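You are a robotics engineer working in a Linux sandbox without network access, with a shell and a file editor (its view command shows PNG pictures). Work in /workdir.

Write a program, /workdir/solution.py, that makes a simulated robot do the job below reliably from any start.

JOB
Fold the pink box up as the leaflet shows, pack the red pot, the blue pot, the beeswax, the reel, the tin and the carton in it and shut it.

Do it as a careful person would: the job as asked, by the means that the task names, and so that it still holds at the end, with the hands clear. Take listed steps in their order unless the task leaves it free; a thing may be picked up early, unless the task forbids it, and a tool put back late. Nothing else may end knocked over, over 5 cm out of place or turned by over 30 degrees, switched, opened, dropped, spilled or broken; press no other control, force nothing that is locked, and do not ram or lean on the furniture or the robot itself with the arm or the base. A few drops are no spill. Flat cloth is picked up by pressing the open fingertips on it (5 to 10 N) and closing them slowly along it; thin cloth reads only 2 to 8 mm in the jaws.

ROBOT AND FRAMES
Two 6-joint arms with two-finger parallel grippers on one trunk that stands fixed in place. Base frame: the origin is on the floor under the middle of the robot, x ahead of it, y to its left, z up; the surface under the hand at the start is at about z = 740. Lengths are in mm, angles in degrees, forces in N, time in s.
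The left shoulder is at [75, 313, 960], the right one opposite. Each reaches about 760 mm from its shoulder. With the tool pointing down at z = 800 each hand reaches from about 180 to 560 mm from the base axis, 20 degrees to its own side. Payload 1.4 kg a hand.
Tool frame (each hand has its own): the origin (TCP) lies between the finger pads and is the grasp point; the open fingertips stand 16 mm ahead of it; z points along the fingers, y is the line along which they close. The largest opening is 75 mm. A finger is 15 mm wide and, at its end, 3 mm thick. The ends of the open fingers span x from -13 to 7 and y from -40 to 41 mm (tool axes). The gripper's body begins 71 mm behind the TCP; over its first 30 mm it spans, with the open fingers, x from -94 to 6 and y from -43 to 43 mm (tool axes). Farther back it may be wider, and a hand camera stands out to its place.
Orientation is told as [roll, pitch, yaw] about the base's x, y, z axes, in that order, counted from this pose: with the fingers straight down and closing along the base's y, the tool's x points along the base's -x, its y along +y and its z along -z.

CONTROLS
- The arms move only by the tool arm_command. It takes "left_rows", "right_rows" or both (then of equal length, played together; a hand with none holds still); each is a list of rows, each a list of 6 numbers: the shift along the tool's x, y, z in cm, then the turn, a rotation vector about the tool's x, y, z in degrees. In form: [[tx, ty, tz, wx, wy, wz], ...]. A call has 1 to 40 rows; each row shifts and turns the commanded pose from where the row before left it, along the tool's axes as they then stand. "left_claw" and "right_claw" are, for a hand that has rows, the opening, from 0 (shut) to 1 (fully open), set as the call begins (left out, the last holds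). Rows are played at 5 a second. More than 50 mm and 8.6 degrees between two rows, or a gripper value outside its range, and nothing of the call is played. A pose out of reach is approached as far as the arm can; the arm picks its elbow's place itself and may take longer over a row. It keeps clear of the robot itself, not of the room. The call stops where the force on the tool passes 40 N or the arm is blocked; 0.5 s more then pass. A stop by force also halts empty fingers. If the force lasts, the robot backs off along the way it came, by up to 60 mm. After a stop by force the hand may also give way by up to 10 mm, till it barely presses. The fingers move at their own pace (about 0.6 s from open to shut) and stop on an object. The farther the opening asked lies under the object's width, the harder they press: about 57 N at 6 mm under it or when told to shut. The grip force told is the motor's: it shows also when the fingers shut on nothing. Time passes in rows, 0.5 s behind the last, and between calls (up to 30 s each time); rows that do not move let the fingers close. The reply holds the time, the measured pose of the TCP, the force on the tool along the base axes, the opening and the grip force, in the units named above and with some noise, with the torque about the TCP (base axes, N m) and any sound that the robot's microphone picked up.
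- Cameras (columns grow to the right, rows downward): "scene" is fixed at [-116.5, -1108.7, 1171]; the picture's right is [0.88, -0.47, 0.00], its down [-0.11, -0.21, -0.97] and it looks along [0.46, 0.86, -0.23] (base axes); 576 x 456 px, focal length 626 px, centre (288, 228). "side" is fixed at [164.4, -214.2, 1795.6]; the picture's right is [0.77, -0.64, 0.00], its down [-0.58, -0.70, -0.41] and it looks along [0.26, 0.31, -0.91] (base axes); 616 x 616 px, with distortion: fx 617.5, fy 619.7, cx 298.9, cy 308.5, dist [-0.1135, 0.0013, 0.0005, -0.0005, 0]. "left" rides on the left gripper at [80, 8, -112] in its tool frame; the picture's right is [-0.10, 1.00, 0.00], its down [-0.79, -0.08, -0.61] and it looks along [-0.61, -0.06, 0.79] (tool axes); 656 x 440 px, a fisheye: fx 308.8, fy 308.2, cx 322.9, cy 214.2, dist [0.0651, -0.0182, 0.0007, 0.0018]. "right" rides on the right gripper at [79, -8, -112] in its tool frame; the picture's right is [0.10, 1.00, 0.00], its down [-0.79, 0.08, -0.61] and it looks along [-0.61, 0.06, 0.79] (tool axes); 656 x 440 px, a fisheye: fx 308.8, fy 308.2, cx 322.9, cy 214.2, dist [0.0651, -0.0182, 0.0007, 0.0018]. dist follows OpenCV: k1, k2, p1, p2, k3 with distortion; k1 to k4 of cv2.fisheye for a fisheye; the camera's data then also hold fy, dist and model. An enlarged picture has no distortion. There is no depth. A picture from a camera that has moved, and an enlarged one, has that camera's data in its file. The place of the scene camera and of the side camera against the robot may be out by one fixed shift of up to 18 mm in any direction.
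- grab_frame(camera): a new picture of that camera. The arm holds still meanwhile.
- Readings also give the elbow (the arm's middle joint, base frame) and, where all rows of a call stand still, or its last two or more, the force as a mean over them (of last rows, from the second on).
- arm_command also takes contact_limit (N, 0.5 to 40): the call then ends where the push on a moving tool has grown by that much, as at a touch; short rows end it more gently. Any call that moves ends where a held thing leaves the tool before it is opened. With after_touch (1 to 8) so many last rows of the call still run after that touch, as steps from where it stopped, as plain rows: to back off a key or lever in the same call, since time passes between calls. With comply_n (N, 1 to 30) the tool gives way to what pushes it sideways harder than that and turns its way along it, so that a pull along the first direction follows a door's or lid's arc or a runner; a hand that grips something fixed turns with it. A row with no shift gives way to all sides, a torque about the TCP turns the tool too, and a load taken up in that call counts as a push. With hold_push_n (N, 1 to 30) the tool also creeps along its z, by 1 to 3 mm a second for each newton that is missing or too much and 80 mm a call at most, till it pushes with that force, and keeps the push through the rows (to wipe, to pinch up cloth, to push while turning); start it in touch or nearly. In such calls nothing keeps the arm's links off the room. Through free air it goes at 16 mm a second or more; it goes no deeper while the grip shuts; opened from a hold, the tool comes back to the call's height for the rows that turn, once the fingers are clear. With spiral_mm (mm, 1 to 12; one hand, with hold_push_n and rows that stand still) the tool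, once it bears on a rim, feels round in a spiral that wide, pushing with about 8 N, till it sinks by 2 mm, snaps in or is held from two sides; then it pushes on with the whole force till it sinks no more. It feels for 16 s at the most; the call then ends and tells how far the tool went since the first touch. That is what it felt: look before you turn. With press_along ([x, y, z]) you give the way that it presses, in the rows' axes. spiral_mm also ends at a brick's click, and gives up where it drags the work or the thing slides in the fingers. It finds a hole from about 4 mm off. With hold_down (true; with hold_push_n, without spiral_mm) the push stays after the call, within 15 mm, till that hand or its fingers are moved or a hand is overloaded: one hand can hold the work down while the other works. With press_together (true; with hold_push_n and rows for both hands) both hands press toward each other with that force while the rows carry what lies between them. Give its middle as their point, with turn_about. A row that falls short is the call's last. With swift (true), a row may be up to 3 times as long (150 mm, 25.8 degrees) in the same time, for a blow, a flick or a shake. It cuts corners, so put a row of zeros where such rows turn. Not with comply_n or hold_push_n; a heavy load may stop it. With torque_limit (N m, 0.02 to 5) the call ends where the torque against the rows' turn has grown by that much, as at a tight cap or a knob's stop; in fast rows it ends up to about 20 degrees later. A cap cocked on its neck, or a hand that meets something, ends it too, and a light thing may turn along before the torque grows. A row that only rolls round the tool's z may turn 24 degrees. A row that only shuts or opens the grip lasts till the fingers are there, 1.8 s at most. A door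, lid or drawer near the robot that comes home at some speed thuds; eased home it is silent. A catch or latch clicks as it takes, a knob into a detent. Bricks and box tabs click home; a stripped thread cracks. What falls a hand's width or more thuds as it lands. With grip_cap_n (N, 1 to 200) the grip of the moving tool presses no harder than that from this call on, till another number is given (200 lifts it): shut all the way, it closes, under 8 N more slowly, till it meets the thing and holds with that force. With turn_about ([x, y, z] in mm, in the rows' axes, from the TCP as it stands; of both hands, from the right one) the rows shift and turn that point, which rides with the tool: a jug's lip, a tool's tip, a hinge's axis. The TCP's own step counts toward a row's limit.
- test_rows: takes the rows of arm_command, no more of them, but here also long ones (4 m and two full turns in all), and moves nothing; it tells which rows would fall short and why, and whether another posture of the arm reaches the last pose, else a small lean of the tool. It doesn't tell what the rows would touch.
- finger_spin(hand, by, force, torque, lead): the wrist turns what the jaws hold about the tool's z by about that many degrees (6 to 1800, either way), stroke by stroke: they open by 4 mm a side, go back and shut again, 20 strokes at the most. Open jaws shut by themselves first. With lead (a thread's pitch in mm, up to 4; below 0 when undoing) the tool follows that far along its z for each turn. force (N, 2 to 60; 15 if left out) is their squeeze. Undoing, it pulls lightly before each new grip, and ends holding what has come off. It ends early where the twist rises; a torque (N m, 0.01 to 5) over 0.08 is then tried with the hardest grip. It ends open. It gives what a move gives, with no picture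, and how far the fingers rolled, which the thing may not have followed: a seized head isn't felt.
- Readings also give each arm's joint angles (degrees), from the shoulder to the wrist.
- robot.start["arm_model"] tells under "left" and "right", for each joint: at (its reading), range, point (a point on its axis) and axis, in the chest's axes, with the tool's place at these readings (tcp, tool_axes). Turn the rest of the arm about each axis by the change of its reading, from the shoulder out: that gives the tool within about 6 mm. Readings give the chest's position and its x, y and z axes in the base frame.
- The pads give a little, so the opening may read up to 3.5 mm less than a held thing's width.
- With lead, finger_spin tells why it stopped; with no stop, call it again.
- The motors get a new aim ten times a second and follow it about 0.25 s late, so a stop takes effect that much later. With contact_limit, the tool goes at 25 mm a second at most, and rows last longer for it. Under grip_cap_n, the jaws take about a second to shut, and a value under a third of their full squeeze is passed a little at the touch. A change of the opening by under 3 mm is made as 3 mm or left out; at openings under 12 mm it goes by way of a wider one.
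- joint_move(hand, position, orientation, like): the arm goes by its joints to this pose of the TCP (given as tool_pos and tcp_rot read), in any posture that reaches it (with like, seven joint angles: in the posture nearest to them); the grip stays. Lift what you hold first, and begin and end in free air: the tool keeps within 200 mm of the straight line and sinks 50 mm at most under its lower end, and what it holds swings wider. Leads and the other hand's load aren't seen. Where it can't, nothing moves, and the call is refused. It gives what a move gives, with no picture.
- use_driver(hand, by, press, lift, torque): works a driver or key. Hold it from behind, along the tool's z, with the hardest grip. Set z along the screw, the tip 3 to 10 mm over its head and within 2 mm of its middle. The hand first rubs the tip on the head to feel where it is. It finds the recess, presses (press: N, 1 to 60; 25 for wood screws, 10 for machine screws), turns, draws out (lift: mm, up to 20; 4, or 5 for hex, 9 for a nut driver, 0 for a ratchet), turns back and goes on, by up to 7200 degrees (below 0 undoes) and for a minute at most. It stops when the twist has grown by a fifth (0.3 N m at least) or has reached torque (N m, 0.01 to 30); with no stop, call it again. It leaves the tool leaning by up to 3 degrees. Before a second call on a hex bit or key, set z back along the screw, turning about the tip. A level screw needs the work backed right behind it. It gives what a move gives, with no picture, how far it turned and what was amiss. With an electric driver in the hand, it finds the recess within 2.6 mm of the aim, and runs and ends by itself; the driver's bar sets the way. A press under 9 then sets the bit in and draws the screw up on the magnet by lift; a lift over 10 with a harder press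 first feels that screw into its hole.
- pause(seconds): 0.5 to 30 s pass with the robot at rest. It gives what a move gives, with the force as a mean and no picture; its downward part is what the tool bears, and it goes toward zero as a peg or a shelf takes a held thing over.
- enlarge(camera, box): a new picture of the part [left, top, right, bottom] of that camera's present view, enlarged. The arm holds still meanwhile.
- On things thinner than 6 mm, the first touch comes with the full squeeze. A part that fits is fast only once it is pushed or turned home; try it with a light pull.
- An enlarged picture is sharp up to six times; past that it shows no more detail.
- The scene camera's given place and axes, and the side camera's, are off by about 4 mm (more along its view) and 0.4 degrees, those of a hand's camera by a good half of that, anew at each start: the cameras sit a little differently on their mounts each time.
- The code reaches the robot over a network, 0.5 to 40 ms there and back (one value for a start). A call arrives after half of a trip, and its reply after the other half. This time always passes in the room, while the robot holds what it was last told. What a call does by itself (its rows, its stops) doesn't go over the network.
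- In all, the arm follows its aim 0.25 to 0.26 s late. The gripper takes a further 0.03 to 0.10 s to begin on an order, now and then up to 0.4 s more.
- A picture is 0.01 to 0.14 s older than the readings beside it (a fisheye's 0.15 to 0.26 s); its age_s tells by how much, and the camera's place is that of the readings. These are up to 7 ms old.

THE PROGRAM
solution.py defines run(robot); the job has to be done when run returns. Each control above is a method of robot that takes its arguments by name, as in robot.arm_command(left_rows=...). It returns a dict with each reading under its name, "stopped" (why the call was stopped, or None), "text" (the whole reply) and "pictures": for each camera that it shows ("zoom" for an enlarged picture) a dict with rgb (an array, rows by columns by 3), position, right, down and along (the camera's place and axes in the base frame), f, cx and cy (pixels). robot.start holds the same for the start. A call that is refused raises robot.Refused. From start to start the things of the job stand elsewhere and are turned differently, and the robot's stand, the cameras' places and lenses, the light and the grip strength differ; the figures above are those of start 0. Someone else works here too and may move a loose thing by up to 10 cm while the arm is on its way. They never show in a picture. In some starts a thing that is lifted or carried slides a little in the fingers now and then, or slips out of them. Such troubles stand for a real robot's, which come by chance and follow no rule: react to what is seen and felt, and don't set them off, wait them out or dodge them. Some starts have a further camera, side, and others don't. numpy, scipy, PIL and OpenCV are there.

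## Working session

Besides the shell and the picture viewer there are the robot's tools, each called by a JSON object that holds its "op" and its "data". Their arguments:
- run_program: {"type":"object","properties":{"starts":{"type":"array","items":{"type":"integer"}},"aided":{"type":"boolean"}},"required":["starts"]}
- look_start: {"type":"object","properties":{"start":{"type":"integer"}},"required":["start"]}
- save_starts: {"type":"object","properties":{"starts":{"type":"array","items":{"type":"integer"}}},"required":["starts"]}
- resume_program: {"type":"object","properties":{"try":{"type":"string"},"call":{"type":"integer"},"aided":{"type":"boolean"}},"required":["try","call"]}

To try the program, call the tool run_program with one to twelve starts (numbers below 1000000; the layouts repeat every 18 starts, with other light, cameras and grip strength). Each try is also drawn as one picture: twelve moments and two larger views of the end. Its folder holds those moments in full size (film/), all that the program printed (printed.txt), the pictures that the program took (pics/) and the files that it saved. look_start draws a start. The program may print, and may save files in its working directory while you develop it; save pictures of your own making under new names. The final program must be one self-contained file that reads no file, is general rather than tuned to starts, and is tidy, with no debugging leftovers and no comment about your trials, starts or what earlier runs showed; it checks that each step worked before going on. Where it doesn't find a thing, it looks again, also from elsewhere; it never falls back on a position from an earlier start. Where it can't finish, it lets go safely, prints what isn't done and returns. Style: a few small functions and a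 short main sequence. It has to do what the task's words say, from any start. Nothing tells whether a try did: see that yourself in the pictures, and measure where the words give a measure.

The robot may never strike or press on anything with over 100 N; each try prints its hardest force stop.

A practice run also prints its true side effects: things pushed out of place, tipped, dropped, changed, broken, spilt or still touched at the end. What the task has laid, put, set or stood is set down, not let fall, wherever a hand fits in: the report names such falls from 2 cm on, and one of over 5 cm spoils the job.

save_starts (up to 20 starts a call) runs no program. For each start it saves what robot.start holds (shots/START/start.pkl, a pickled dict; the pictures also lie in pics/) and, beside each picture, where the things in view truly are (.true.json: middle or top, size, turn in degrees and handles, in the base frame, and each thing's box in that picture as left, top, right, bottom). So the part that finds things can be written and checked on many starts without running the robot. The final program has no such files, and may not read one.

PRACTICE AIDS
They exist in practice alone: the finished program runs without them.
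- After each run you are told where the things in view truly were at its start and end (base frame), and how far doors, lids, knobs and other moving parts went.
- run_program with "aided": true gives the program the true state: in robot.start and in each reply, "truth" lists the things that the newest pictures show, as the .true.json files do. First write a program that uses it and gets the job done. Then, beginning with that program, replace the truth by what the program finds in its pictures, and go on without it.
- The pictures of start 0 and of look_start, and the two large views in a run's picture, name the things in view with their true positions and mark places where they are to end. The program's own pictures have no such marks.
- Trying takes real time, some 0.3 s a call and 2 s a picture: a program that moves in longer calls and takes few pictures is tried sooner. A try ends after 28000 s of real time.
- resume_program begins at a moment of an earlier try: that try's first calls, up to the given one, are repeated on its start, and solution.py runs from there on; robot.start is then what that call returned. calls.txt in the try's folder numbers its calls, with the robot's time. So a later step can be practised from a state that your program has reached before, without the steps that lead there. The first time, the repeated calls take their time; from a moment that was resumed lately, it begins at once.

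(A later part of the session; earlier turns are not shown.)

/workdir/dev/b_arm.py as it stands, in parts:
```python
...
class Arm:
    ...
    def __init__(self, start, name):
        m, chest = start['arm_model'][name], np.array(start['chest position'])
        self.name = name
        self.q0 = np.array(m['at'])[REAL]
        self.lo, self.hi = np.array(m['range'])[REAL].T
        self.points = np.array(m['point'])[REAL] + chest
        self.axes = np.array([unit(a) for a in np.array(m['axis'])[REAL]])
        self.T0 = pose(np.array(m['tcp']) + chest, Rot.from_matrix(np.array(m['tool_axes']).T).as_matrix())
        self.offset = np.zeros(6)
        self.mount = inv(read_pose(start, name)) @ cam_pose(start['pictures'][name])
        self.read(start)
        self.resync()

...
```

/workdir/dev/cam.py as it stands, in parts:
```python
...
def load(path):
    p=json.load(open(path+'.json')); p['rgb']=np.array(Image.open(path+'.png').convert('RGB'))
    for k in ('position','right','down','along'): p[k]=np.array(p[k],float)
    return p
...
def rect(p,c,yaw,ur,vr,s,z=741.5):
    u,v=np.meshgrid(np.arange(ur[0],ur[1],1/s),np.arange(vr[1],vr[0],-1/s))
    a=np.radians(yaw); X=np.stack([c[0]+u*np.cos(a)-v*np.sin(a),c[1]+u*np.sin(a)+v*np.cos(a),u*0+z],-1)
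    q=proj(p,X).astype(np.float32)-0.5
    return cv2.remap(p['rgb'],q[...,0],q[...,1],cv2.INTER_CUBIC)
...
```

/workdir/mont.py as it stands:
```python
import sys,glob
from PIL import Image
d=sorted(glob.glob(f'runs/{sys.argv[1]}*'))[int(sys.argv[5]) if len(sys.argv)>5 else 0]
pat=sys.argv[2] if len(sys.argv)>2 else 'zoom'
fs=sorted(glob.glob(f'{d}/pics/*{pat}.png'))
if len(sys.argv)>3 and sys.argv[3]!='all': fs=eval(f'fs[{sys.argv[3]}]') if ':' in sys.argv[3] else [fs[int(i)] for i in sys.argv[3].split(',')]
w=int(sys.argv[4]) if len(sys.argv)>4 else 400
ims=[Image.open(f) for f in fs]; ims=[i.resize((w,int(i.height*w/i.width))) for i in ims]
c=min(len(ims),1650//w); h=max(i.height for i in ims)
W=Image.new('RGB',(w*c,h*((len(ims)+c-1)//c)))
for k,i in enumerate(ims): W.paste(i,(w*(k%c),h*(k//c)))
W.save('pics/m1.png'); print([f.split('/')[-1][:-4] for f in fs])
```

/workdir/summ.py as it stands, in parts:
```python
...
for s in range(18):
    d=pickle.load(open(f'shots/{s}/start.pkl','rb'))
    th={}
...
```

```bash
cd /workdir; cut -c1-220 runs/011*/log.txt; python3 mont.py 011 '' -8:
```

```text
left [ 0.9 -0.8  1.2 -1.7  1.5 -0.1 -0.2 -0.7 -1.8  0.2 -0.  -0. ] 0.75
right [-1.4  1.3 -1.6  2.2 -1.2  0.8  1.2 -2.2  2.4 -0.   0.1  0. ] 1.09
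down       t=30 | r tip [ 93.4 -23.3  -0.3] d [-3.5 -3.2 -1.5] F [  1.6  -0.8 -11.2] L [  1.6   0.3 -11.6] o65 | (285.0, -112.0, 741.0, -23.0, 0) {}
shut       t=37 | r tip [ 96.2 -22.5  -0.4] d [-0.7 -2.4 -1.6] F [ -0.7  -1.4 -10.3] L [  1.    0.2 -10.9] o56 | (286.0, -112.0, 741.0, -23.0, 0) {'side+': 1}
7.5
R phi0     t=39 | r tip [ 93.7 -21.7   1. ] d [ 1.9 -1.6 -2. ] F [ -2.6  -2.1 -10.4] L [ 0.6  0.3 -9. ] o55 | (285.0, -112.0, 741.0, -23.0, 0) {'side+': 3}
R phi5     t=40 | r tip [ 93.7 -20.8   4.4] d [ 2.2 -0.7 -1.1] F [ -3.3  -2.  -10.5] L [ 0.4  0.2 -9.2] o55 | (285.0, -112.0, 741.0, -23.0, 0) {'side+': 10}
R phi10    t=42 | r tip [ 92.7 -20.4   6.8] d [ 1.6 -0.4 -1.2] F [ -2.9  -1.6 -11.6] L [ 0.2  0.1 -8.4] o55 | (285.0, -112.0, 741.0, -23.0, 0) {'side+': 15}
R phi15    t=44 | r tip [ 85.9 -21.    6.5] d [-4.6 -0.9 -3.9] F [-1.  -1.9 -8.7] L [ 0.6 -0.4 -7.1] o29 | (287.0, -112.0, 741.0, -23.0, 0) {}
R phi20    t=46 | r tip [ 73.2 -20.9   2.4] d [-4.3 -0.8 -5.9] F [-1.4 -2.  -7.1] L [-0.4 -0.8 -7.7] o0 | (291.0, -115.0, 741.0, -22.0, 0) {}
open       t=48 | r tip [ 88.2 -16.4  19.5] d [24.3  3.6 16.2] F [-3.7 -0.2 -6.7] L [-4.   0.8 -7. ] o74 | (278.0, -106.0, 741.0, -23.0, 0) {}
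rel        t=52 | r tip [ 94.5 -19.1  81.4] d [-0.4  1.  -0.2] F [-0.1 -0.2  1.7] L [-0.3 -0.3  0.9] o75 | (269.0, -102.0, 741.0, -24.0, 0) {}
down       t=59 | r tip [ 93.7 -23.8  -0.8] d [-3.2 -3.8 -2.1] F [  2.4  -1.3 -16.1] L [  2.2   0.2 -16.3] o64 | (269.0, -102.0, 741.0, -24.0, 0) {}
shut       t=66 | r tip [ 95.3 -23.9  -0.6] d [-1.5 -3.8 -1.8] F [  0.   -1.2 -15.6] L [  1.9   0.3 -16.1] o59 | (270.0, -103.0, 741.0, -24.0, 0) {}
10.7
R phi0     t=68 | r tip [ 92.4 -22.3   0.6] d [-1.  -2.2 -2.4] F [ -2.4  -2.8 -16.7] L [  1.7   0.  -13.2] o59 | (270.0, -103.0, 741.0, -24.0, 0) {'side+': 3}
R phi5     t=69 | r tip [ 91.4 -22.    3.5] d [-1.9 -1.9 -2.2] F [ -2.7  -2.3 -16.8] L [  2.    0.3 -13.4] o59 | (270.0, -103.0, 741.0, -24.0, 0) {'side+': 9}
R phi10    t=71 | r tip [ 90.  -21.4   6.4] d [-2.8 -1.3 -1.8] F [ -2.4  -2.3 -17.2] L [  1.6  -0.1 -13.1] o58 | (270.0, -103.0, 741.0, -24.0, 0) {'side+': 16}
R phi15    t=73 | r tip [ 88.7 -21.3   8.9] d [-3.3 -1.2 -1.9] F [ -1.5  -2.5 -17.9] L [  1.3  -0.  -12.4] o58 | (270.0, -103.0, 741.0, -24.0, 0) {'side+': 22}
R phi20    t=74 | r tip [ 87.2 -21.   11.5] d [-3.8 -1.  -1.7] F [ -1.1  -2.  -18.5] L [  1.4   0.1 -13.2] o57 | (270.0, -103.0, 741.0, -24.0, 0) {'side+': 28}
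R phi25    t=76 | r tip [ 81.3 -21.   10.2] d [-8.4 -1.  -5.3] F [ -0.4  -1.5 -15.5] L [  1.8  -0.6 -12.9] o39 | (270.0, -103.0, 741.0, -24.0, 0) {'side+': 10}
R phi30    t=78 | r tip [ 68.2 -21.3   1.6] d [-12.4  -1.2 -11.6] F [  2.2  -1.2 -18.3] L [  2.8  -1.1 -15.1] o0 | (275.0, -106.0, 741.0, -23.0, 0) {'side+': 10}
open       t=81 | r tip [ 91.5 -18.6  25.8] d [27.6  1.5 22.3] F [ -4.9   0.6 -10.8] L [-5.2  0.6 -9.6] o74 | (271.0, -103.0, 741.0, -23.0, 0) {'side+': 10}
rel        t=85 | r tip [ 94.7 -20.   84.2] d [-0.2  0.   2.6] F [ 0.3 -0.4  1.9] L [ 0.2 -0.  -0.2] o75 | (254.0, -93.0, 741.0, -25.0, 0) {'side+': 10}
down       t=93 | r tip [ 94.2 -23.3  -1.2] d [-2.7 -3.3 -2.4] F [  2.2  -1.6 -21.6] L [  2.9   0.2 -22.5] o65 | (254.0, -93.0, 741.0, -25.0, 0) {'side+': 10}
shut       t=101 | r tip [ 93.5 -23.5  -0.9] d [-3.4 -3.4 -2.1] F [  1.3  -0.8 -21.9] L [  2.9   0.  -21.3] o60 | (255.0, -94.0, 741.0, -25.0, 0) {'side+': 10}
15.6
R phi0     t=102 | r tip [ 90.4 -21.9  -0.2] d [-3.6 -1.9 -3.2] F [ -2.2  -2.7 -22.3] L [  3.3  -0.  -19.6] o60 | (255.0, -94.0, 741.0, -25.0, 0) {'side+': 12}
R phi5     t=104 | r tip [ 89.1 -22.2   2.5] d [-4.8 -2.1 -3.2] F [ -1.7  -2.6 -22.8] L [  3.2   0.  -18.3] o60 | (255.0, -94.0, 741.0, -25.0, 0) {'side+': 18}
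R phi10    t=105 | r tip [ 86.9 -22.9   5.1] d [-6.5 -2.8 -3.3] F [ -1.7  -2.9 -22.3] L [  2.9  -0.  -17.3] o59 | (255.0, -94.0, 741.0, -25.0, 0) {'side+': 25}
R phi15    t=107 | r tip [ 87.3 -21.2   8.2] d [-5.  -1.1 -2.6] F [ -1.8  -2.  -22.2] L [  2.1  -0.3 -17.3] o55 | (255.0, -94.0, 741.0, -25.0, 0) {'side+': 32}
R phi20    t=108 | r tip [ 89.6 -20.7   9.6] d [-0.3 -0.7 -3.2] F [ -2.3  -1.8 -20.5] L [ -0.3  -0.5 -16.3] o46 | (253.0, -93.0, 741.0, -25.0, 0) {'side+': 33}
R phi25    t=110 | r tip [ 89.7 -21.1  11. ] d [ 5.2 -1.  -2. ] F [ -4.2  -1.2 -20.1] L [ -3.   -0.3 -16. ] o45 | (253.0, -93.0, 741.0, -25.0, 0) {'side+': 39}
R phi30    t=112 | r tip [ 87.4 -21.8  12.2] d [ 4.3 -1.7 -2.5] F [ -2.9  -1.3 -24.3] L [ -2.4  -0.5 -18.8] o44 | (253.0, -93.0, 741.0, -25.0, 0) {'side+': 44}
R phi35    t=113 | r tip [ 86.  -21.5  13.5] d [ 4.2 -1.4 -2.7] F [ -3.2  -1.7 -23.6] L [ -2.5  -0.7 -19.6] o44 | (253.0, -93.0, 741.0, -25.0, 0) {'side+': 49}
R phi40    t=115 | r tip [ 84.6 -21.2  15. ] d [ 4.  -1.1 -2.7] F [ -3.8  -1.3 -23.4] L [ -2.8  -1.  -20.1] o44 | (253.0, -93.0, 741.0, -25.0, 0) {'side+': 54}
R phi45    t=116 | r tip [ 84.7 -21.   15.1] d [ 5.5 -0.9 -4.1] F [ -2.6  -1.2 -24.6] L [-10.5   0.9  -6.6] o44 | (253.0, -93.0, 741.0, -25.0, 0) {'side+': 54}
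open       t=120 | r tip [ 95.7 -19.7  30.4] d [16.5  0.4 11.2] F [-0.9 -1.9 -8.7] L [-11.    0.8   3.9] o74 | (253.0, -93.0, 741.0, -25.0, 0) {'side+': 26}
rel        t=124 | r tip [103.4 -20.7  80.7] d [ 8.5 -0.6 -0.9] F [ 0.3 -0.8  1.1] L [-3.   2.5 11.2] o75 | (244.0, -89.0, 741.0, -27.0, 0) {'side+': 26}
wait       t=129 | (244.0, -89.0, 741.0, -27.0, 0) {'side+': 26}
wait       t=135 | (244.0, -89.0, 741.0, -27.0, 0) {'side+': 26}
wait       t=140 | (244.0, -89.0, 741.0, -27.0, 0) {'side+': 26}
['053_right', '067_right', '074_zoom', '075_right', '081_zoom', '082_right', '092_zoom', '093_right']
```

View /workdir/pics/m1.png

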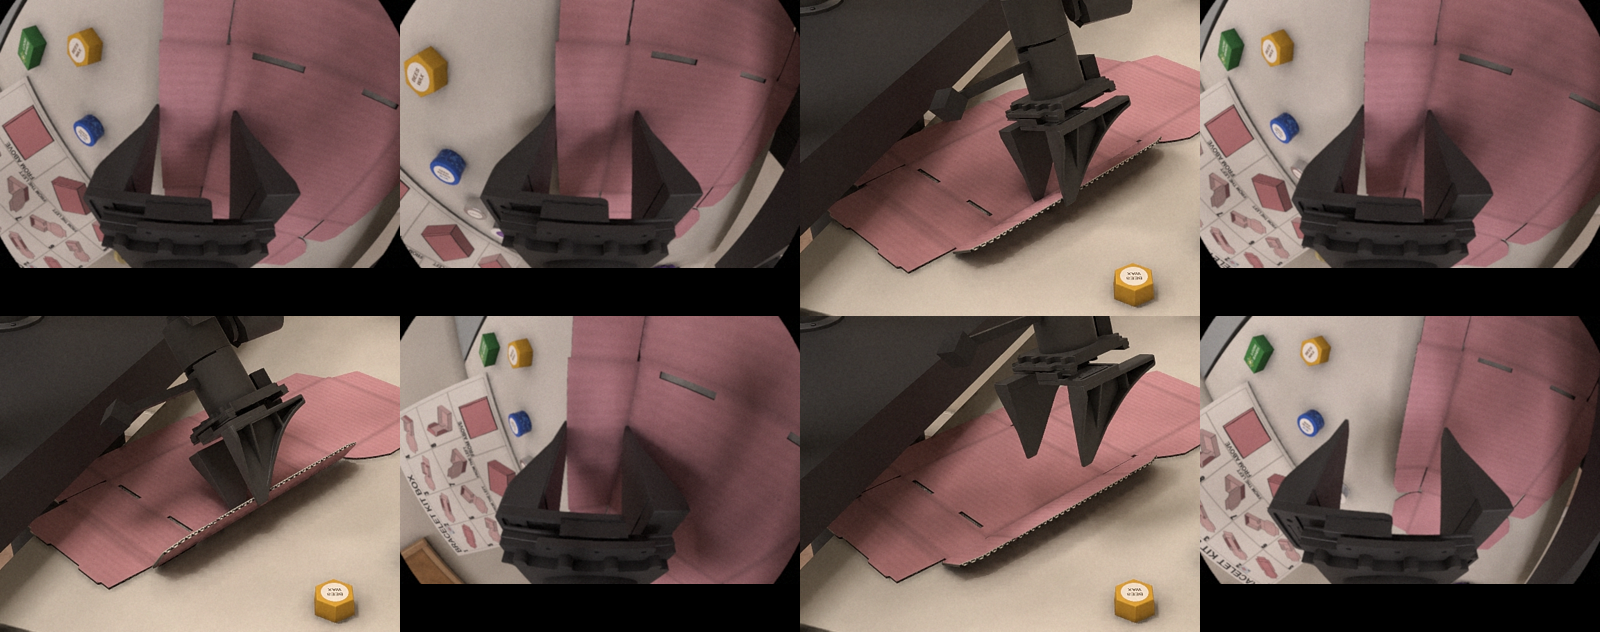

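```bash
cd /workdir; python3 - <<'E'
import sys; sys.path.insert(0,'dev')
from cam import *
ims=[]
for s in range(18):
    p=pickle.load(open(f'shots/{s}/start.pkl','rb'))['pictures']['side']
    k=.38
    im=rect(p,(0,0),-90,(-550,550),(100,900),k,z=741)
    for x in range(200,900,100):
        cv2.line(im,(0,int((900-x)*k)),(10,int((900-x)*k)),(255,255,0)); cv2.putText(im,str(x),(11,int((900-x)*k)+4),0,.3,(255,255,0))
        for y in range(-400,401,100): cv2.circle(im,(int((550-y)*k),int((900-x)*k)),1,(0,255,255) if y else (255,0,0),-1)
    cv2.putText(im,str(s),(380,20),0,.6,(0,255,0),2)
    ims.append(im)
ims+= [ims[0]*0]*2
Image.fromarray(np.vstack([np.hstack(ims[i:i+4]) for i in range(0,20,4)])).save('pics/m1.png')
E
```

```text
(no output)
```

View /workdir/pics/m1.png

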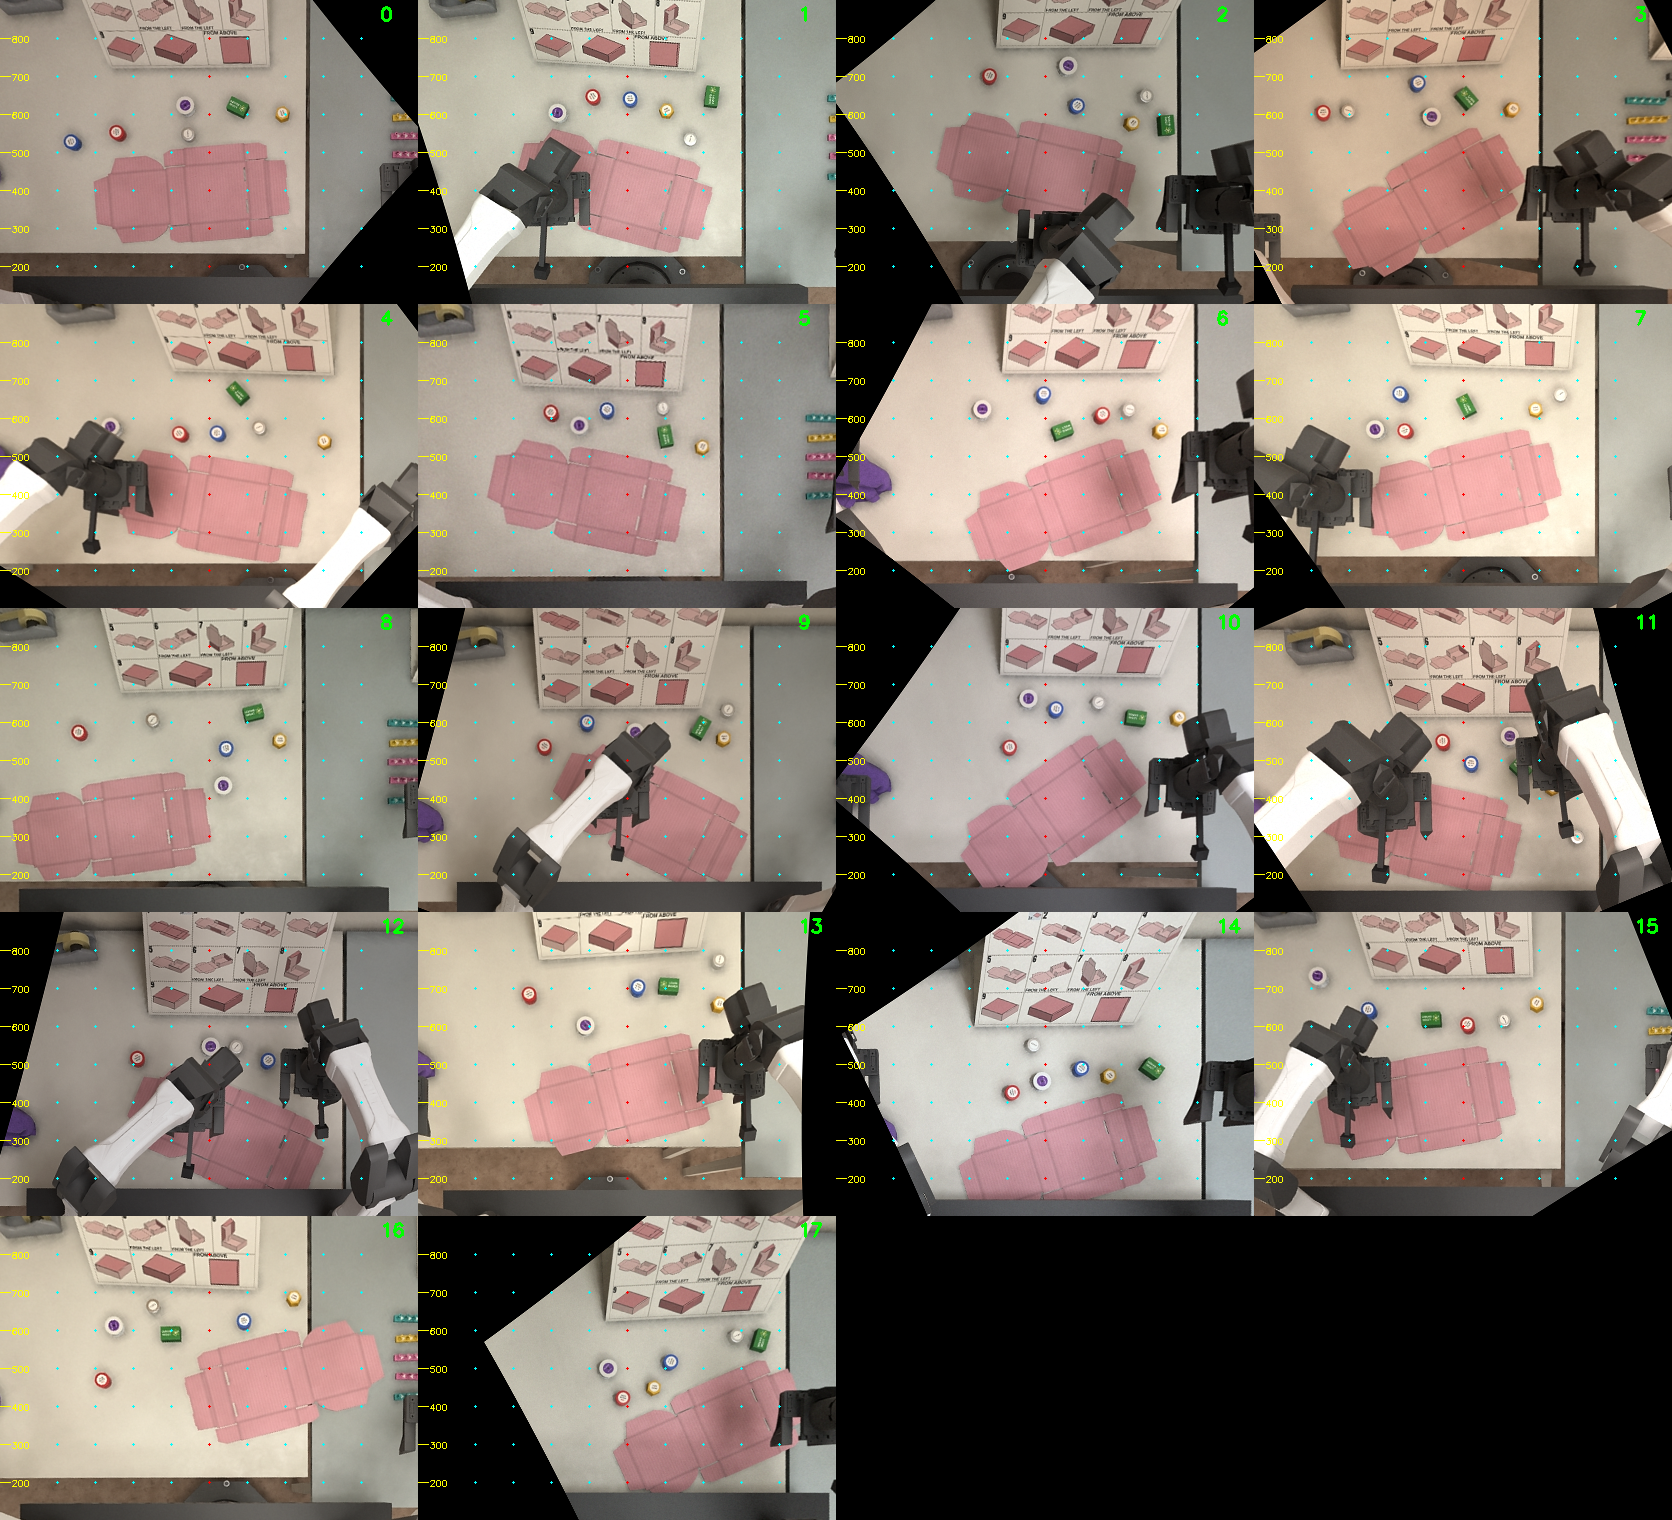

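```bash
cd /workdir && ls && cat mk.sh && cat dev/a_base.py dev/b_arm.py
```

```text
__pycache__
dev
mk.sh
mont.py
pics
runs
shots
solution.py
start0
summ.py
#!/bin/bash
cd /workdir/dev; cat a_base.py b_arm.py c_box.py d_dev.py "$@" > ../solution.py; python3 -m py_compile ../solution.py
import numpy as np
import cv2
from scipy.optimize import least_squares
from scipy.spatial.transform import Rotation as Rot

HANDS = ('left', 'right')
DOWN = np.diag([-1.0, 1.0, -1.0])
TABLE = 740.0
TIP = 16.0


class Failed(Exception):
    pass


def rotv(v):
    return cv2.Rodrigues(np.radians(np.asarray(v, float)))[0]


def vec(R):
    return np.degrees(Rot.from_matrix(R).as_rotvec())


def unit(v):
    return np.asarray(v, float) / np.linalg.norm(v)


def pose(p, R=np.eye(3)):
    T = np.eye(4)
    T[:3, :3], T[:3, 3] = R, p
    return T


def inv(T):
    return pose(-T[:3, :3].T @ T[:3, 3], T[:3, :3].T)


def apply(T, X):
    return np.asarray(X, float) @ T[:3, :3].T + T[:3, 3]


def about(point, v):
    R = rotv(v)
    return pose(point - R @ point, R)


def flat_pose(x, y, yaw):
    return pose([x, y, TABLE], rotv([0, 0, yaw]))


def rpy(r, p, y):
    return Rot.from_euler('xyz', [r, p, y], degrees=True).as_matrix() @ DOWN


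def blend(A, B, t):
    return pose(A[:3, 3] + t * (B[:3, 3] - A[:3, 3]), A[:3, :3] @ rotv(t * vec(A[:3, :3].T @ B[:3, :3])))


def gap(A, B):
    return np.linalg.norm(A[:3, 3] - B[:3, 3]), np.linalg.norm(vec(A[:3, :3].T @ B[:3, :3]))


def read_pose(r, h):
    return pose(r[h + '_tool_pos'], rpy(*r[h + '_tcp_rot']))


def cam_pose(pic):
    return pose(pic['position'], Rot.from_matrix(np.array([pic['right'], pic['down'], pic['along']]).T).as_matrix())


def project(pic, c):
    """Pixels of points given in the camera's frame."""
    x, y, z = c[..., 0], c[..., 1], c[..., 2]
    k = pic.get('dist')
    if pic.get('model') == 'fisheye':
        r = np.hypot(x, y) + 1e-9
        t = np.arctan2(r, z)
        s = t * (1 + t**2 * (k[0] + t**2 * (k[1] + t**2 * (k[2] + t**2 * k[3])))) / r
    else:
        s = 1 / np.maximum(z, 1.0)
        if k is not None:
            r2 = np.minimum((x * x + y * y) * s * s, 1.5)
            s = s * (1 + r2 * (k[0] + r2 * k[1]))
    return np.stack([pic['f'] * x * s + pic['cx'], pic.get('fy', pic['f']) * y * s + pic['cy']], -1)


REAL = [0, 1, 3, 4, 5, 6]
LAG = np.array([0.15, 0.85, 0.55, 0.4, 0.42, 0.4])
STIFF = np.array([70, 70, 70, 11, 11, 10.0])
NO_PUSH = np.zeros(6)


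class Arm:
    """One arm: its chain of joints, its calibration and the command it follows."""

    def __init__(self, start, name):
        m, chest = start['arm_model'][name], np.array(start['chest position'])
        self.name = name
        self.q0 = np.array(m['at'])[REAL]
        self.lo, self.hi = np.array(m['range'])[REAL].T
        self.points = np.array(m['point'])[REAL] + chest
        self.axes = np.array([unit(a) for a in np.array(m['axis'])[REAL]])
        self.T0 = pose(np.array(m['tcp']) + chest, Rot.from_matrix(np.array(m['tool_axes']).T).as_matrix())
        self.offset = np.zeros(6)
        self.mount = inv(read_pose(start, name)) @ cam_pose(start['pictures'][name])
        self.read(start)
        self.resync()

    def chain(self, q):
        T, pts, axs = np.eye(4), np.empty((6, 3)), np.empty((6, 3))
        for i, d in enumerate(q - self.q0):
            pts[i], axs[i] = apply(T, self.points[i]), T[:3, :3] @ self.axes[i]
            T = T @ about(self.points[i], self.axes[i] * d)
        return T @ self.T0, pts, axs

    def solve(self, T, q, margin=0.0):
        q = np.array(q, float)
        for _ in range(30):
            F, pts, axs = self.chain(q)
            e = np.r_[T[:3, 3] - F[:3, 3], 200 * cv2.Rodrigues(T[:3, :3] @ F[:3, :3].T)[0].ravel()]
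            if np.linalg.norm(e) < 0.05:
                break
            J = np.vstack([np.cross(axs, F[:3, 3] - pts).T, 200 * axs.T])
            d = np.degrees(J.T @ np.linalg.solve(J @ J.T + 20 * np.eye(6), e))
            q = np.clip(q + d / max(1, np.abs(d).max() / 25), self.lo + margin, self.hi - margin)
        return q, np.linalg.norm(e)

    def sag(self, q):
        T, pts, axs = self.chain(q)
        lever = np.cross(apply(T, [-35, 0, -100]) - pts, [0, 0, -1])
        return (lever * axs).sum(1) * np.array([0, 0, 0, 0.005, 0.004, 0])

    def true(self, q):
        return self.chain(q + self.offset + self.sag(q))[0]

    def joints(self, T, seed, margin=3.0):
        q, err = self.solve(T, seed + self.offset, margin)
        return q - self.offset - self.sag(q), err

    def read(self, r):
        self.q = self.solve(read_pose(r, self.name), np.array(r[self.name + '_joint angles'])[REAL], -5)[0]
        self.force = np.array(r.get(self.name + '_mean force', r[self.name + '_wrist_force']))
        self.opening = r[self.name + '_opening']

    def resync(self):
        self.aim, self.lead, self.push = self.q.copy(), np.zeros(6), NO_PUSH

    def give(self, q):
        """Degrees that the joints give per newton at the fingertips."""
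        T, pts, axs = self.chain(q)
        return np.degrees(np.hstack([np.cross(axs, apply(T, [0, 0, TIP]) - pts), axs]) / 1000 / STIFF[:, None])

    def command(self, aim, lead, push):
        return self.chain(aim + lead + self.give(aim) @ push)[0]

    @property
    def load(self):
        """The force that the fingertips exert, from how far the joints are held back."""
        G, w = self.give(self.q), 1 / (LAG + 0.2)
        return np.linalg.lstsq(G[:, :3] * w[:, None], (self.aim + G @ self.push - self.q) * w, rcond=None)[0]

    @property
    def now(self):
        return self.true(self.q)

    @property
    def goal(self):
        return self.true(self.aim)

    def rows(self, path):
        """Rows that lead through the joint path, ahead of it by the joints' friction."""
        rows, states, aim, lead = [], [], self.aim, self.lead
        last = self.command(aim, lead, self.push)
        for q, push in path:
            lead = np.clip(lead + 3 * (q - aim), -LAG, LAG)
            aim, T = q, self.command(q, lead, push)
            D, last = inv(last) @ T, T
            rows.append([float(x) for x in np.r_[D[:3, 3] / 10, vec(D[:3, :3])]])
            states.append((aim, lead, push))
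        return rows, states


class Bot:
    def __init__(self, robot):
        self.robot, self.reply = robot, robot.start
        self.arms = {h: Arm(robot.start, h) for h in HANDS}

    def take(self, reply):
        self.reply = reply
        for a in self.arms.values():
            a.read(reply)

    def plan(self, ways, step, turn):
        paths = {h: [(self.arms[h].aim, self.arms[h].push)] for h in ways}
        for i in range(max(map(len, ways.values()))):
            legs, n = {}, 1
            for h, way in ways.items():
                w, (q, push) = way[min(i, len(way) - 1)], paths[h][-1]
                B, end = w if isinstance(w, tuple) else (w, NO_PUSH)
                legs[h] = self.arms[h].true(q), B, push, np.r_[end, NO_PUSH][:6]
                d, a = gap(*legs[h][:2])
                n = max(n, int(np.ceil(max(d / step, a / turn, np.linalg.norm(end[:3] - push[:3]) / 1.5) - 0.05)))
            for h, (A, B, push, end) in legs.items():
                for t in np.arange(1, n + 1) / n:
                    q, err = self.arms[h].joints(blend(A, B, t), paths[h][-1][0])
                    paths[h].append((q, push + t * (end - push)))
                if err > 3:
                    raise Failed(f'the {h} hand does not reach {B[:3, 3].round()} ({err:.0f}, {q.round()})')
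        return {h: p[1:] for h, p in paths.items()}

    def play(self, paths, hold=0, **options):
        made = {h: self.arms[h].rows(p + p[-1:] * hold) for h, p in paths.items()}
        total = len(next(iter(made.values()))[0])
        for i in range(0, total, 40):
            r = self.robot.arm_command(**{h + '_rows': m[0][i:i + 40] for h, m in made.items()}, **options)
            self.take(r)
            short = [k for k in r if 'out of reach' in k]
            for h, m in made.items():
                arm = self.arms[h]
                arm.aim, arm.lead, arm.push = m[1][min(i + 40, total) - 1]
                if r['stopped'] or any(k.startswith(h) for k in short):
                    arm.resync()
            if r['stopped'] or short:
                print('   stop:', r['stopped'], [(k, r[k]) for k in short])
                return False
        return True

    def go(self, step=36, turn=6, **kw):
        ways = {h: kw.pop(h) for h in HANDS if h in kw}
        ways = {h: w if isinstance(w, list) else [w] for h, w in ways.items()}
        return self.play(self.plan(ways, step, turn), **kw)

    def swing(self, **kw):
        """Through free air, by the joints."""
        ends = {}
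        for h in HANDS:
            if h in kw:
                arm, T = self.arms[h], kw.pop(h)
                q, err = arm.joints(T, arm.aim)
                if err > 3:
                    raise Failed(f'the {h} hand does not reach {T[:3, 3].round()} ({err:.0f}, {q.round()})')
                ends[h] = q
        n = 1
        while True:
            paths = {h: list(np.linspace(self.arms[h].aim, q, n + 1)) for h, q in ends.items()}
            poses = [[self.arms[h].chain(q)[0] for q in p] for h, p in paths.items()]
            worst = max(max(d / 36, a / 6) for p in poses for d, a in map(gap, p, p[1:]))
            if worst <= 1:
                return self.play({h: [(q, NO_PUSH) for q in p[1:]] for h, p in paths.items()}, **kw)
            n = max(n + 1, int(n * worst))

    def picture(self, h):
        return self.robot.grab_frame(camera=h)['pictures'][h]
```

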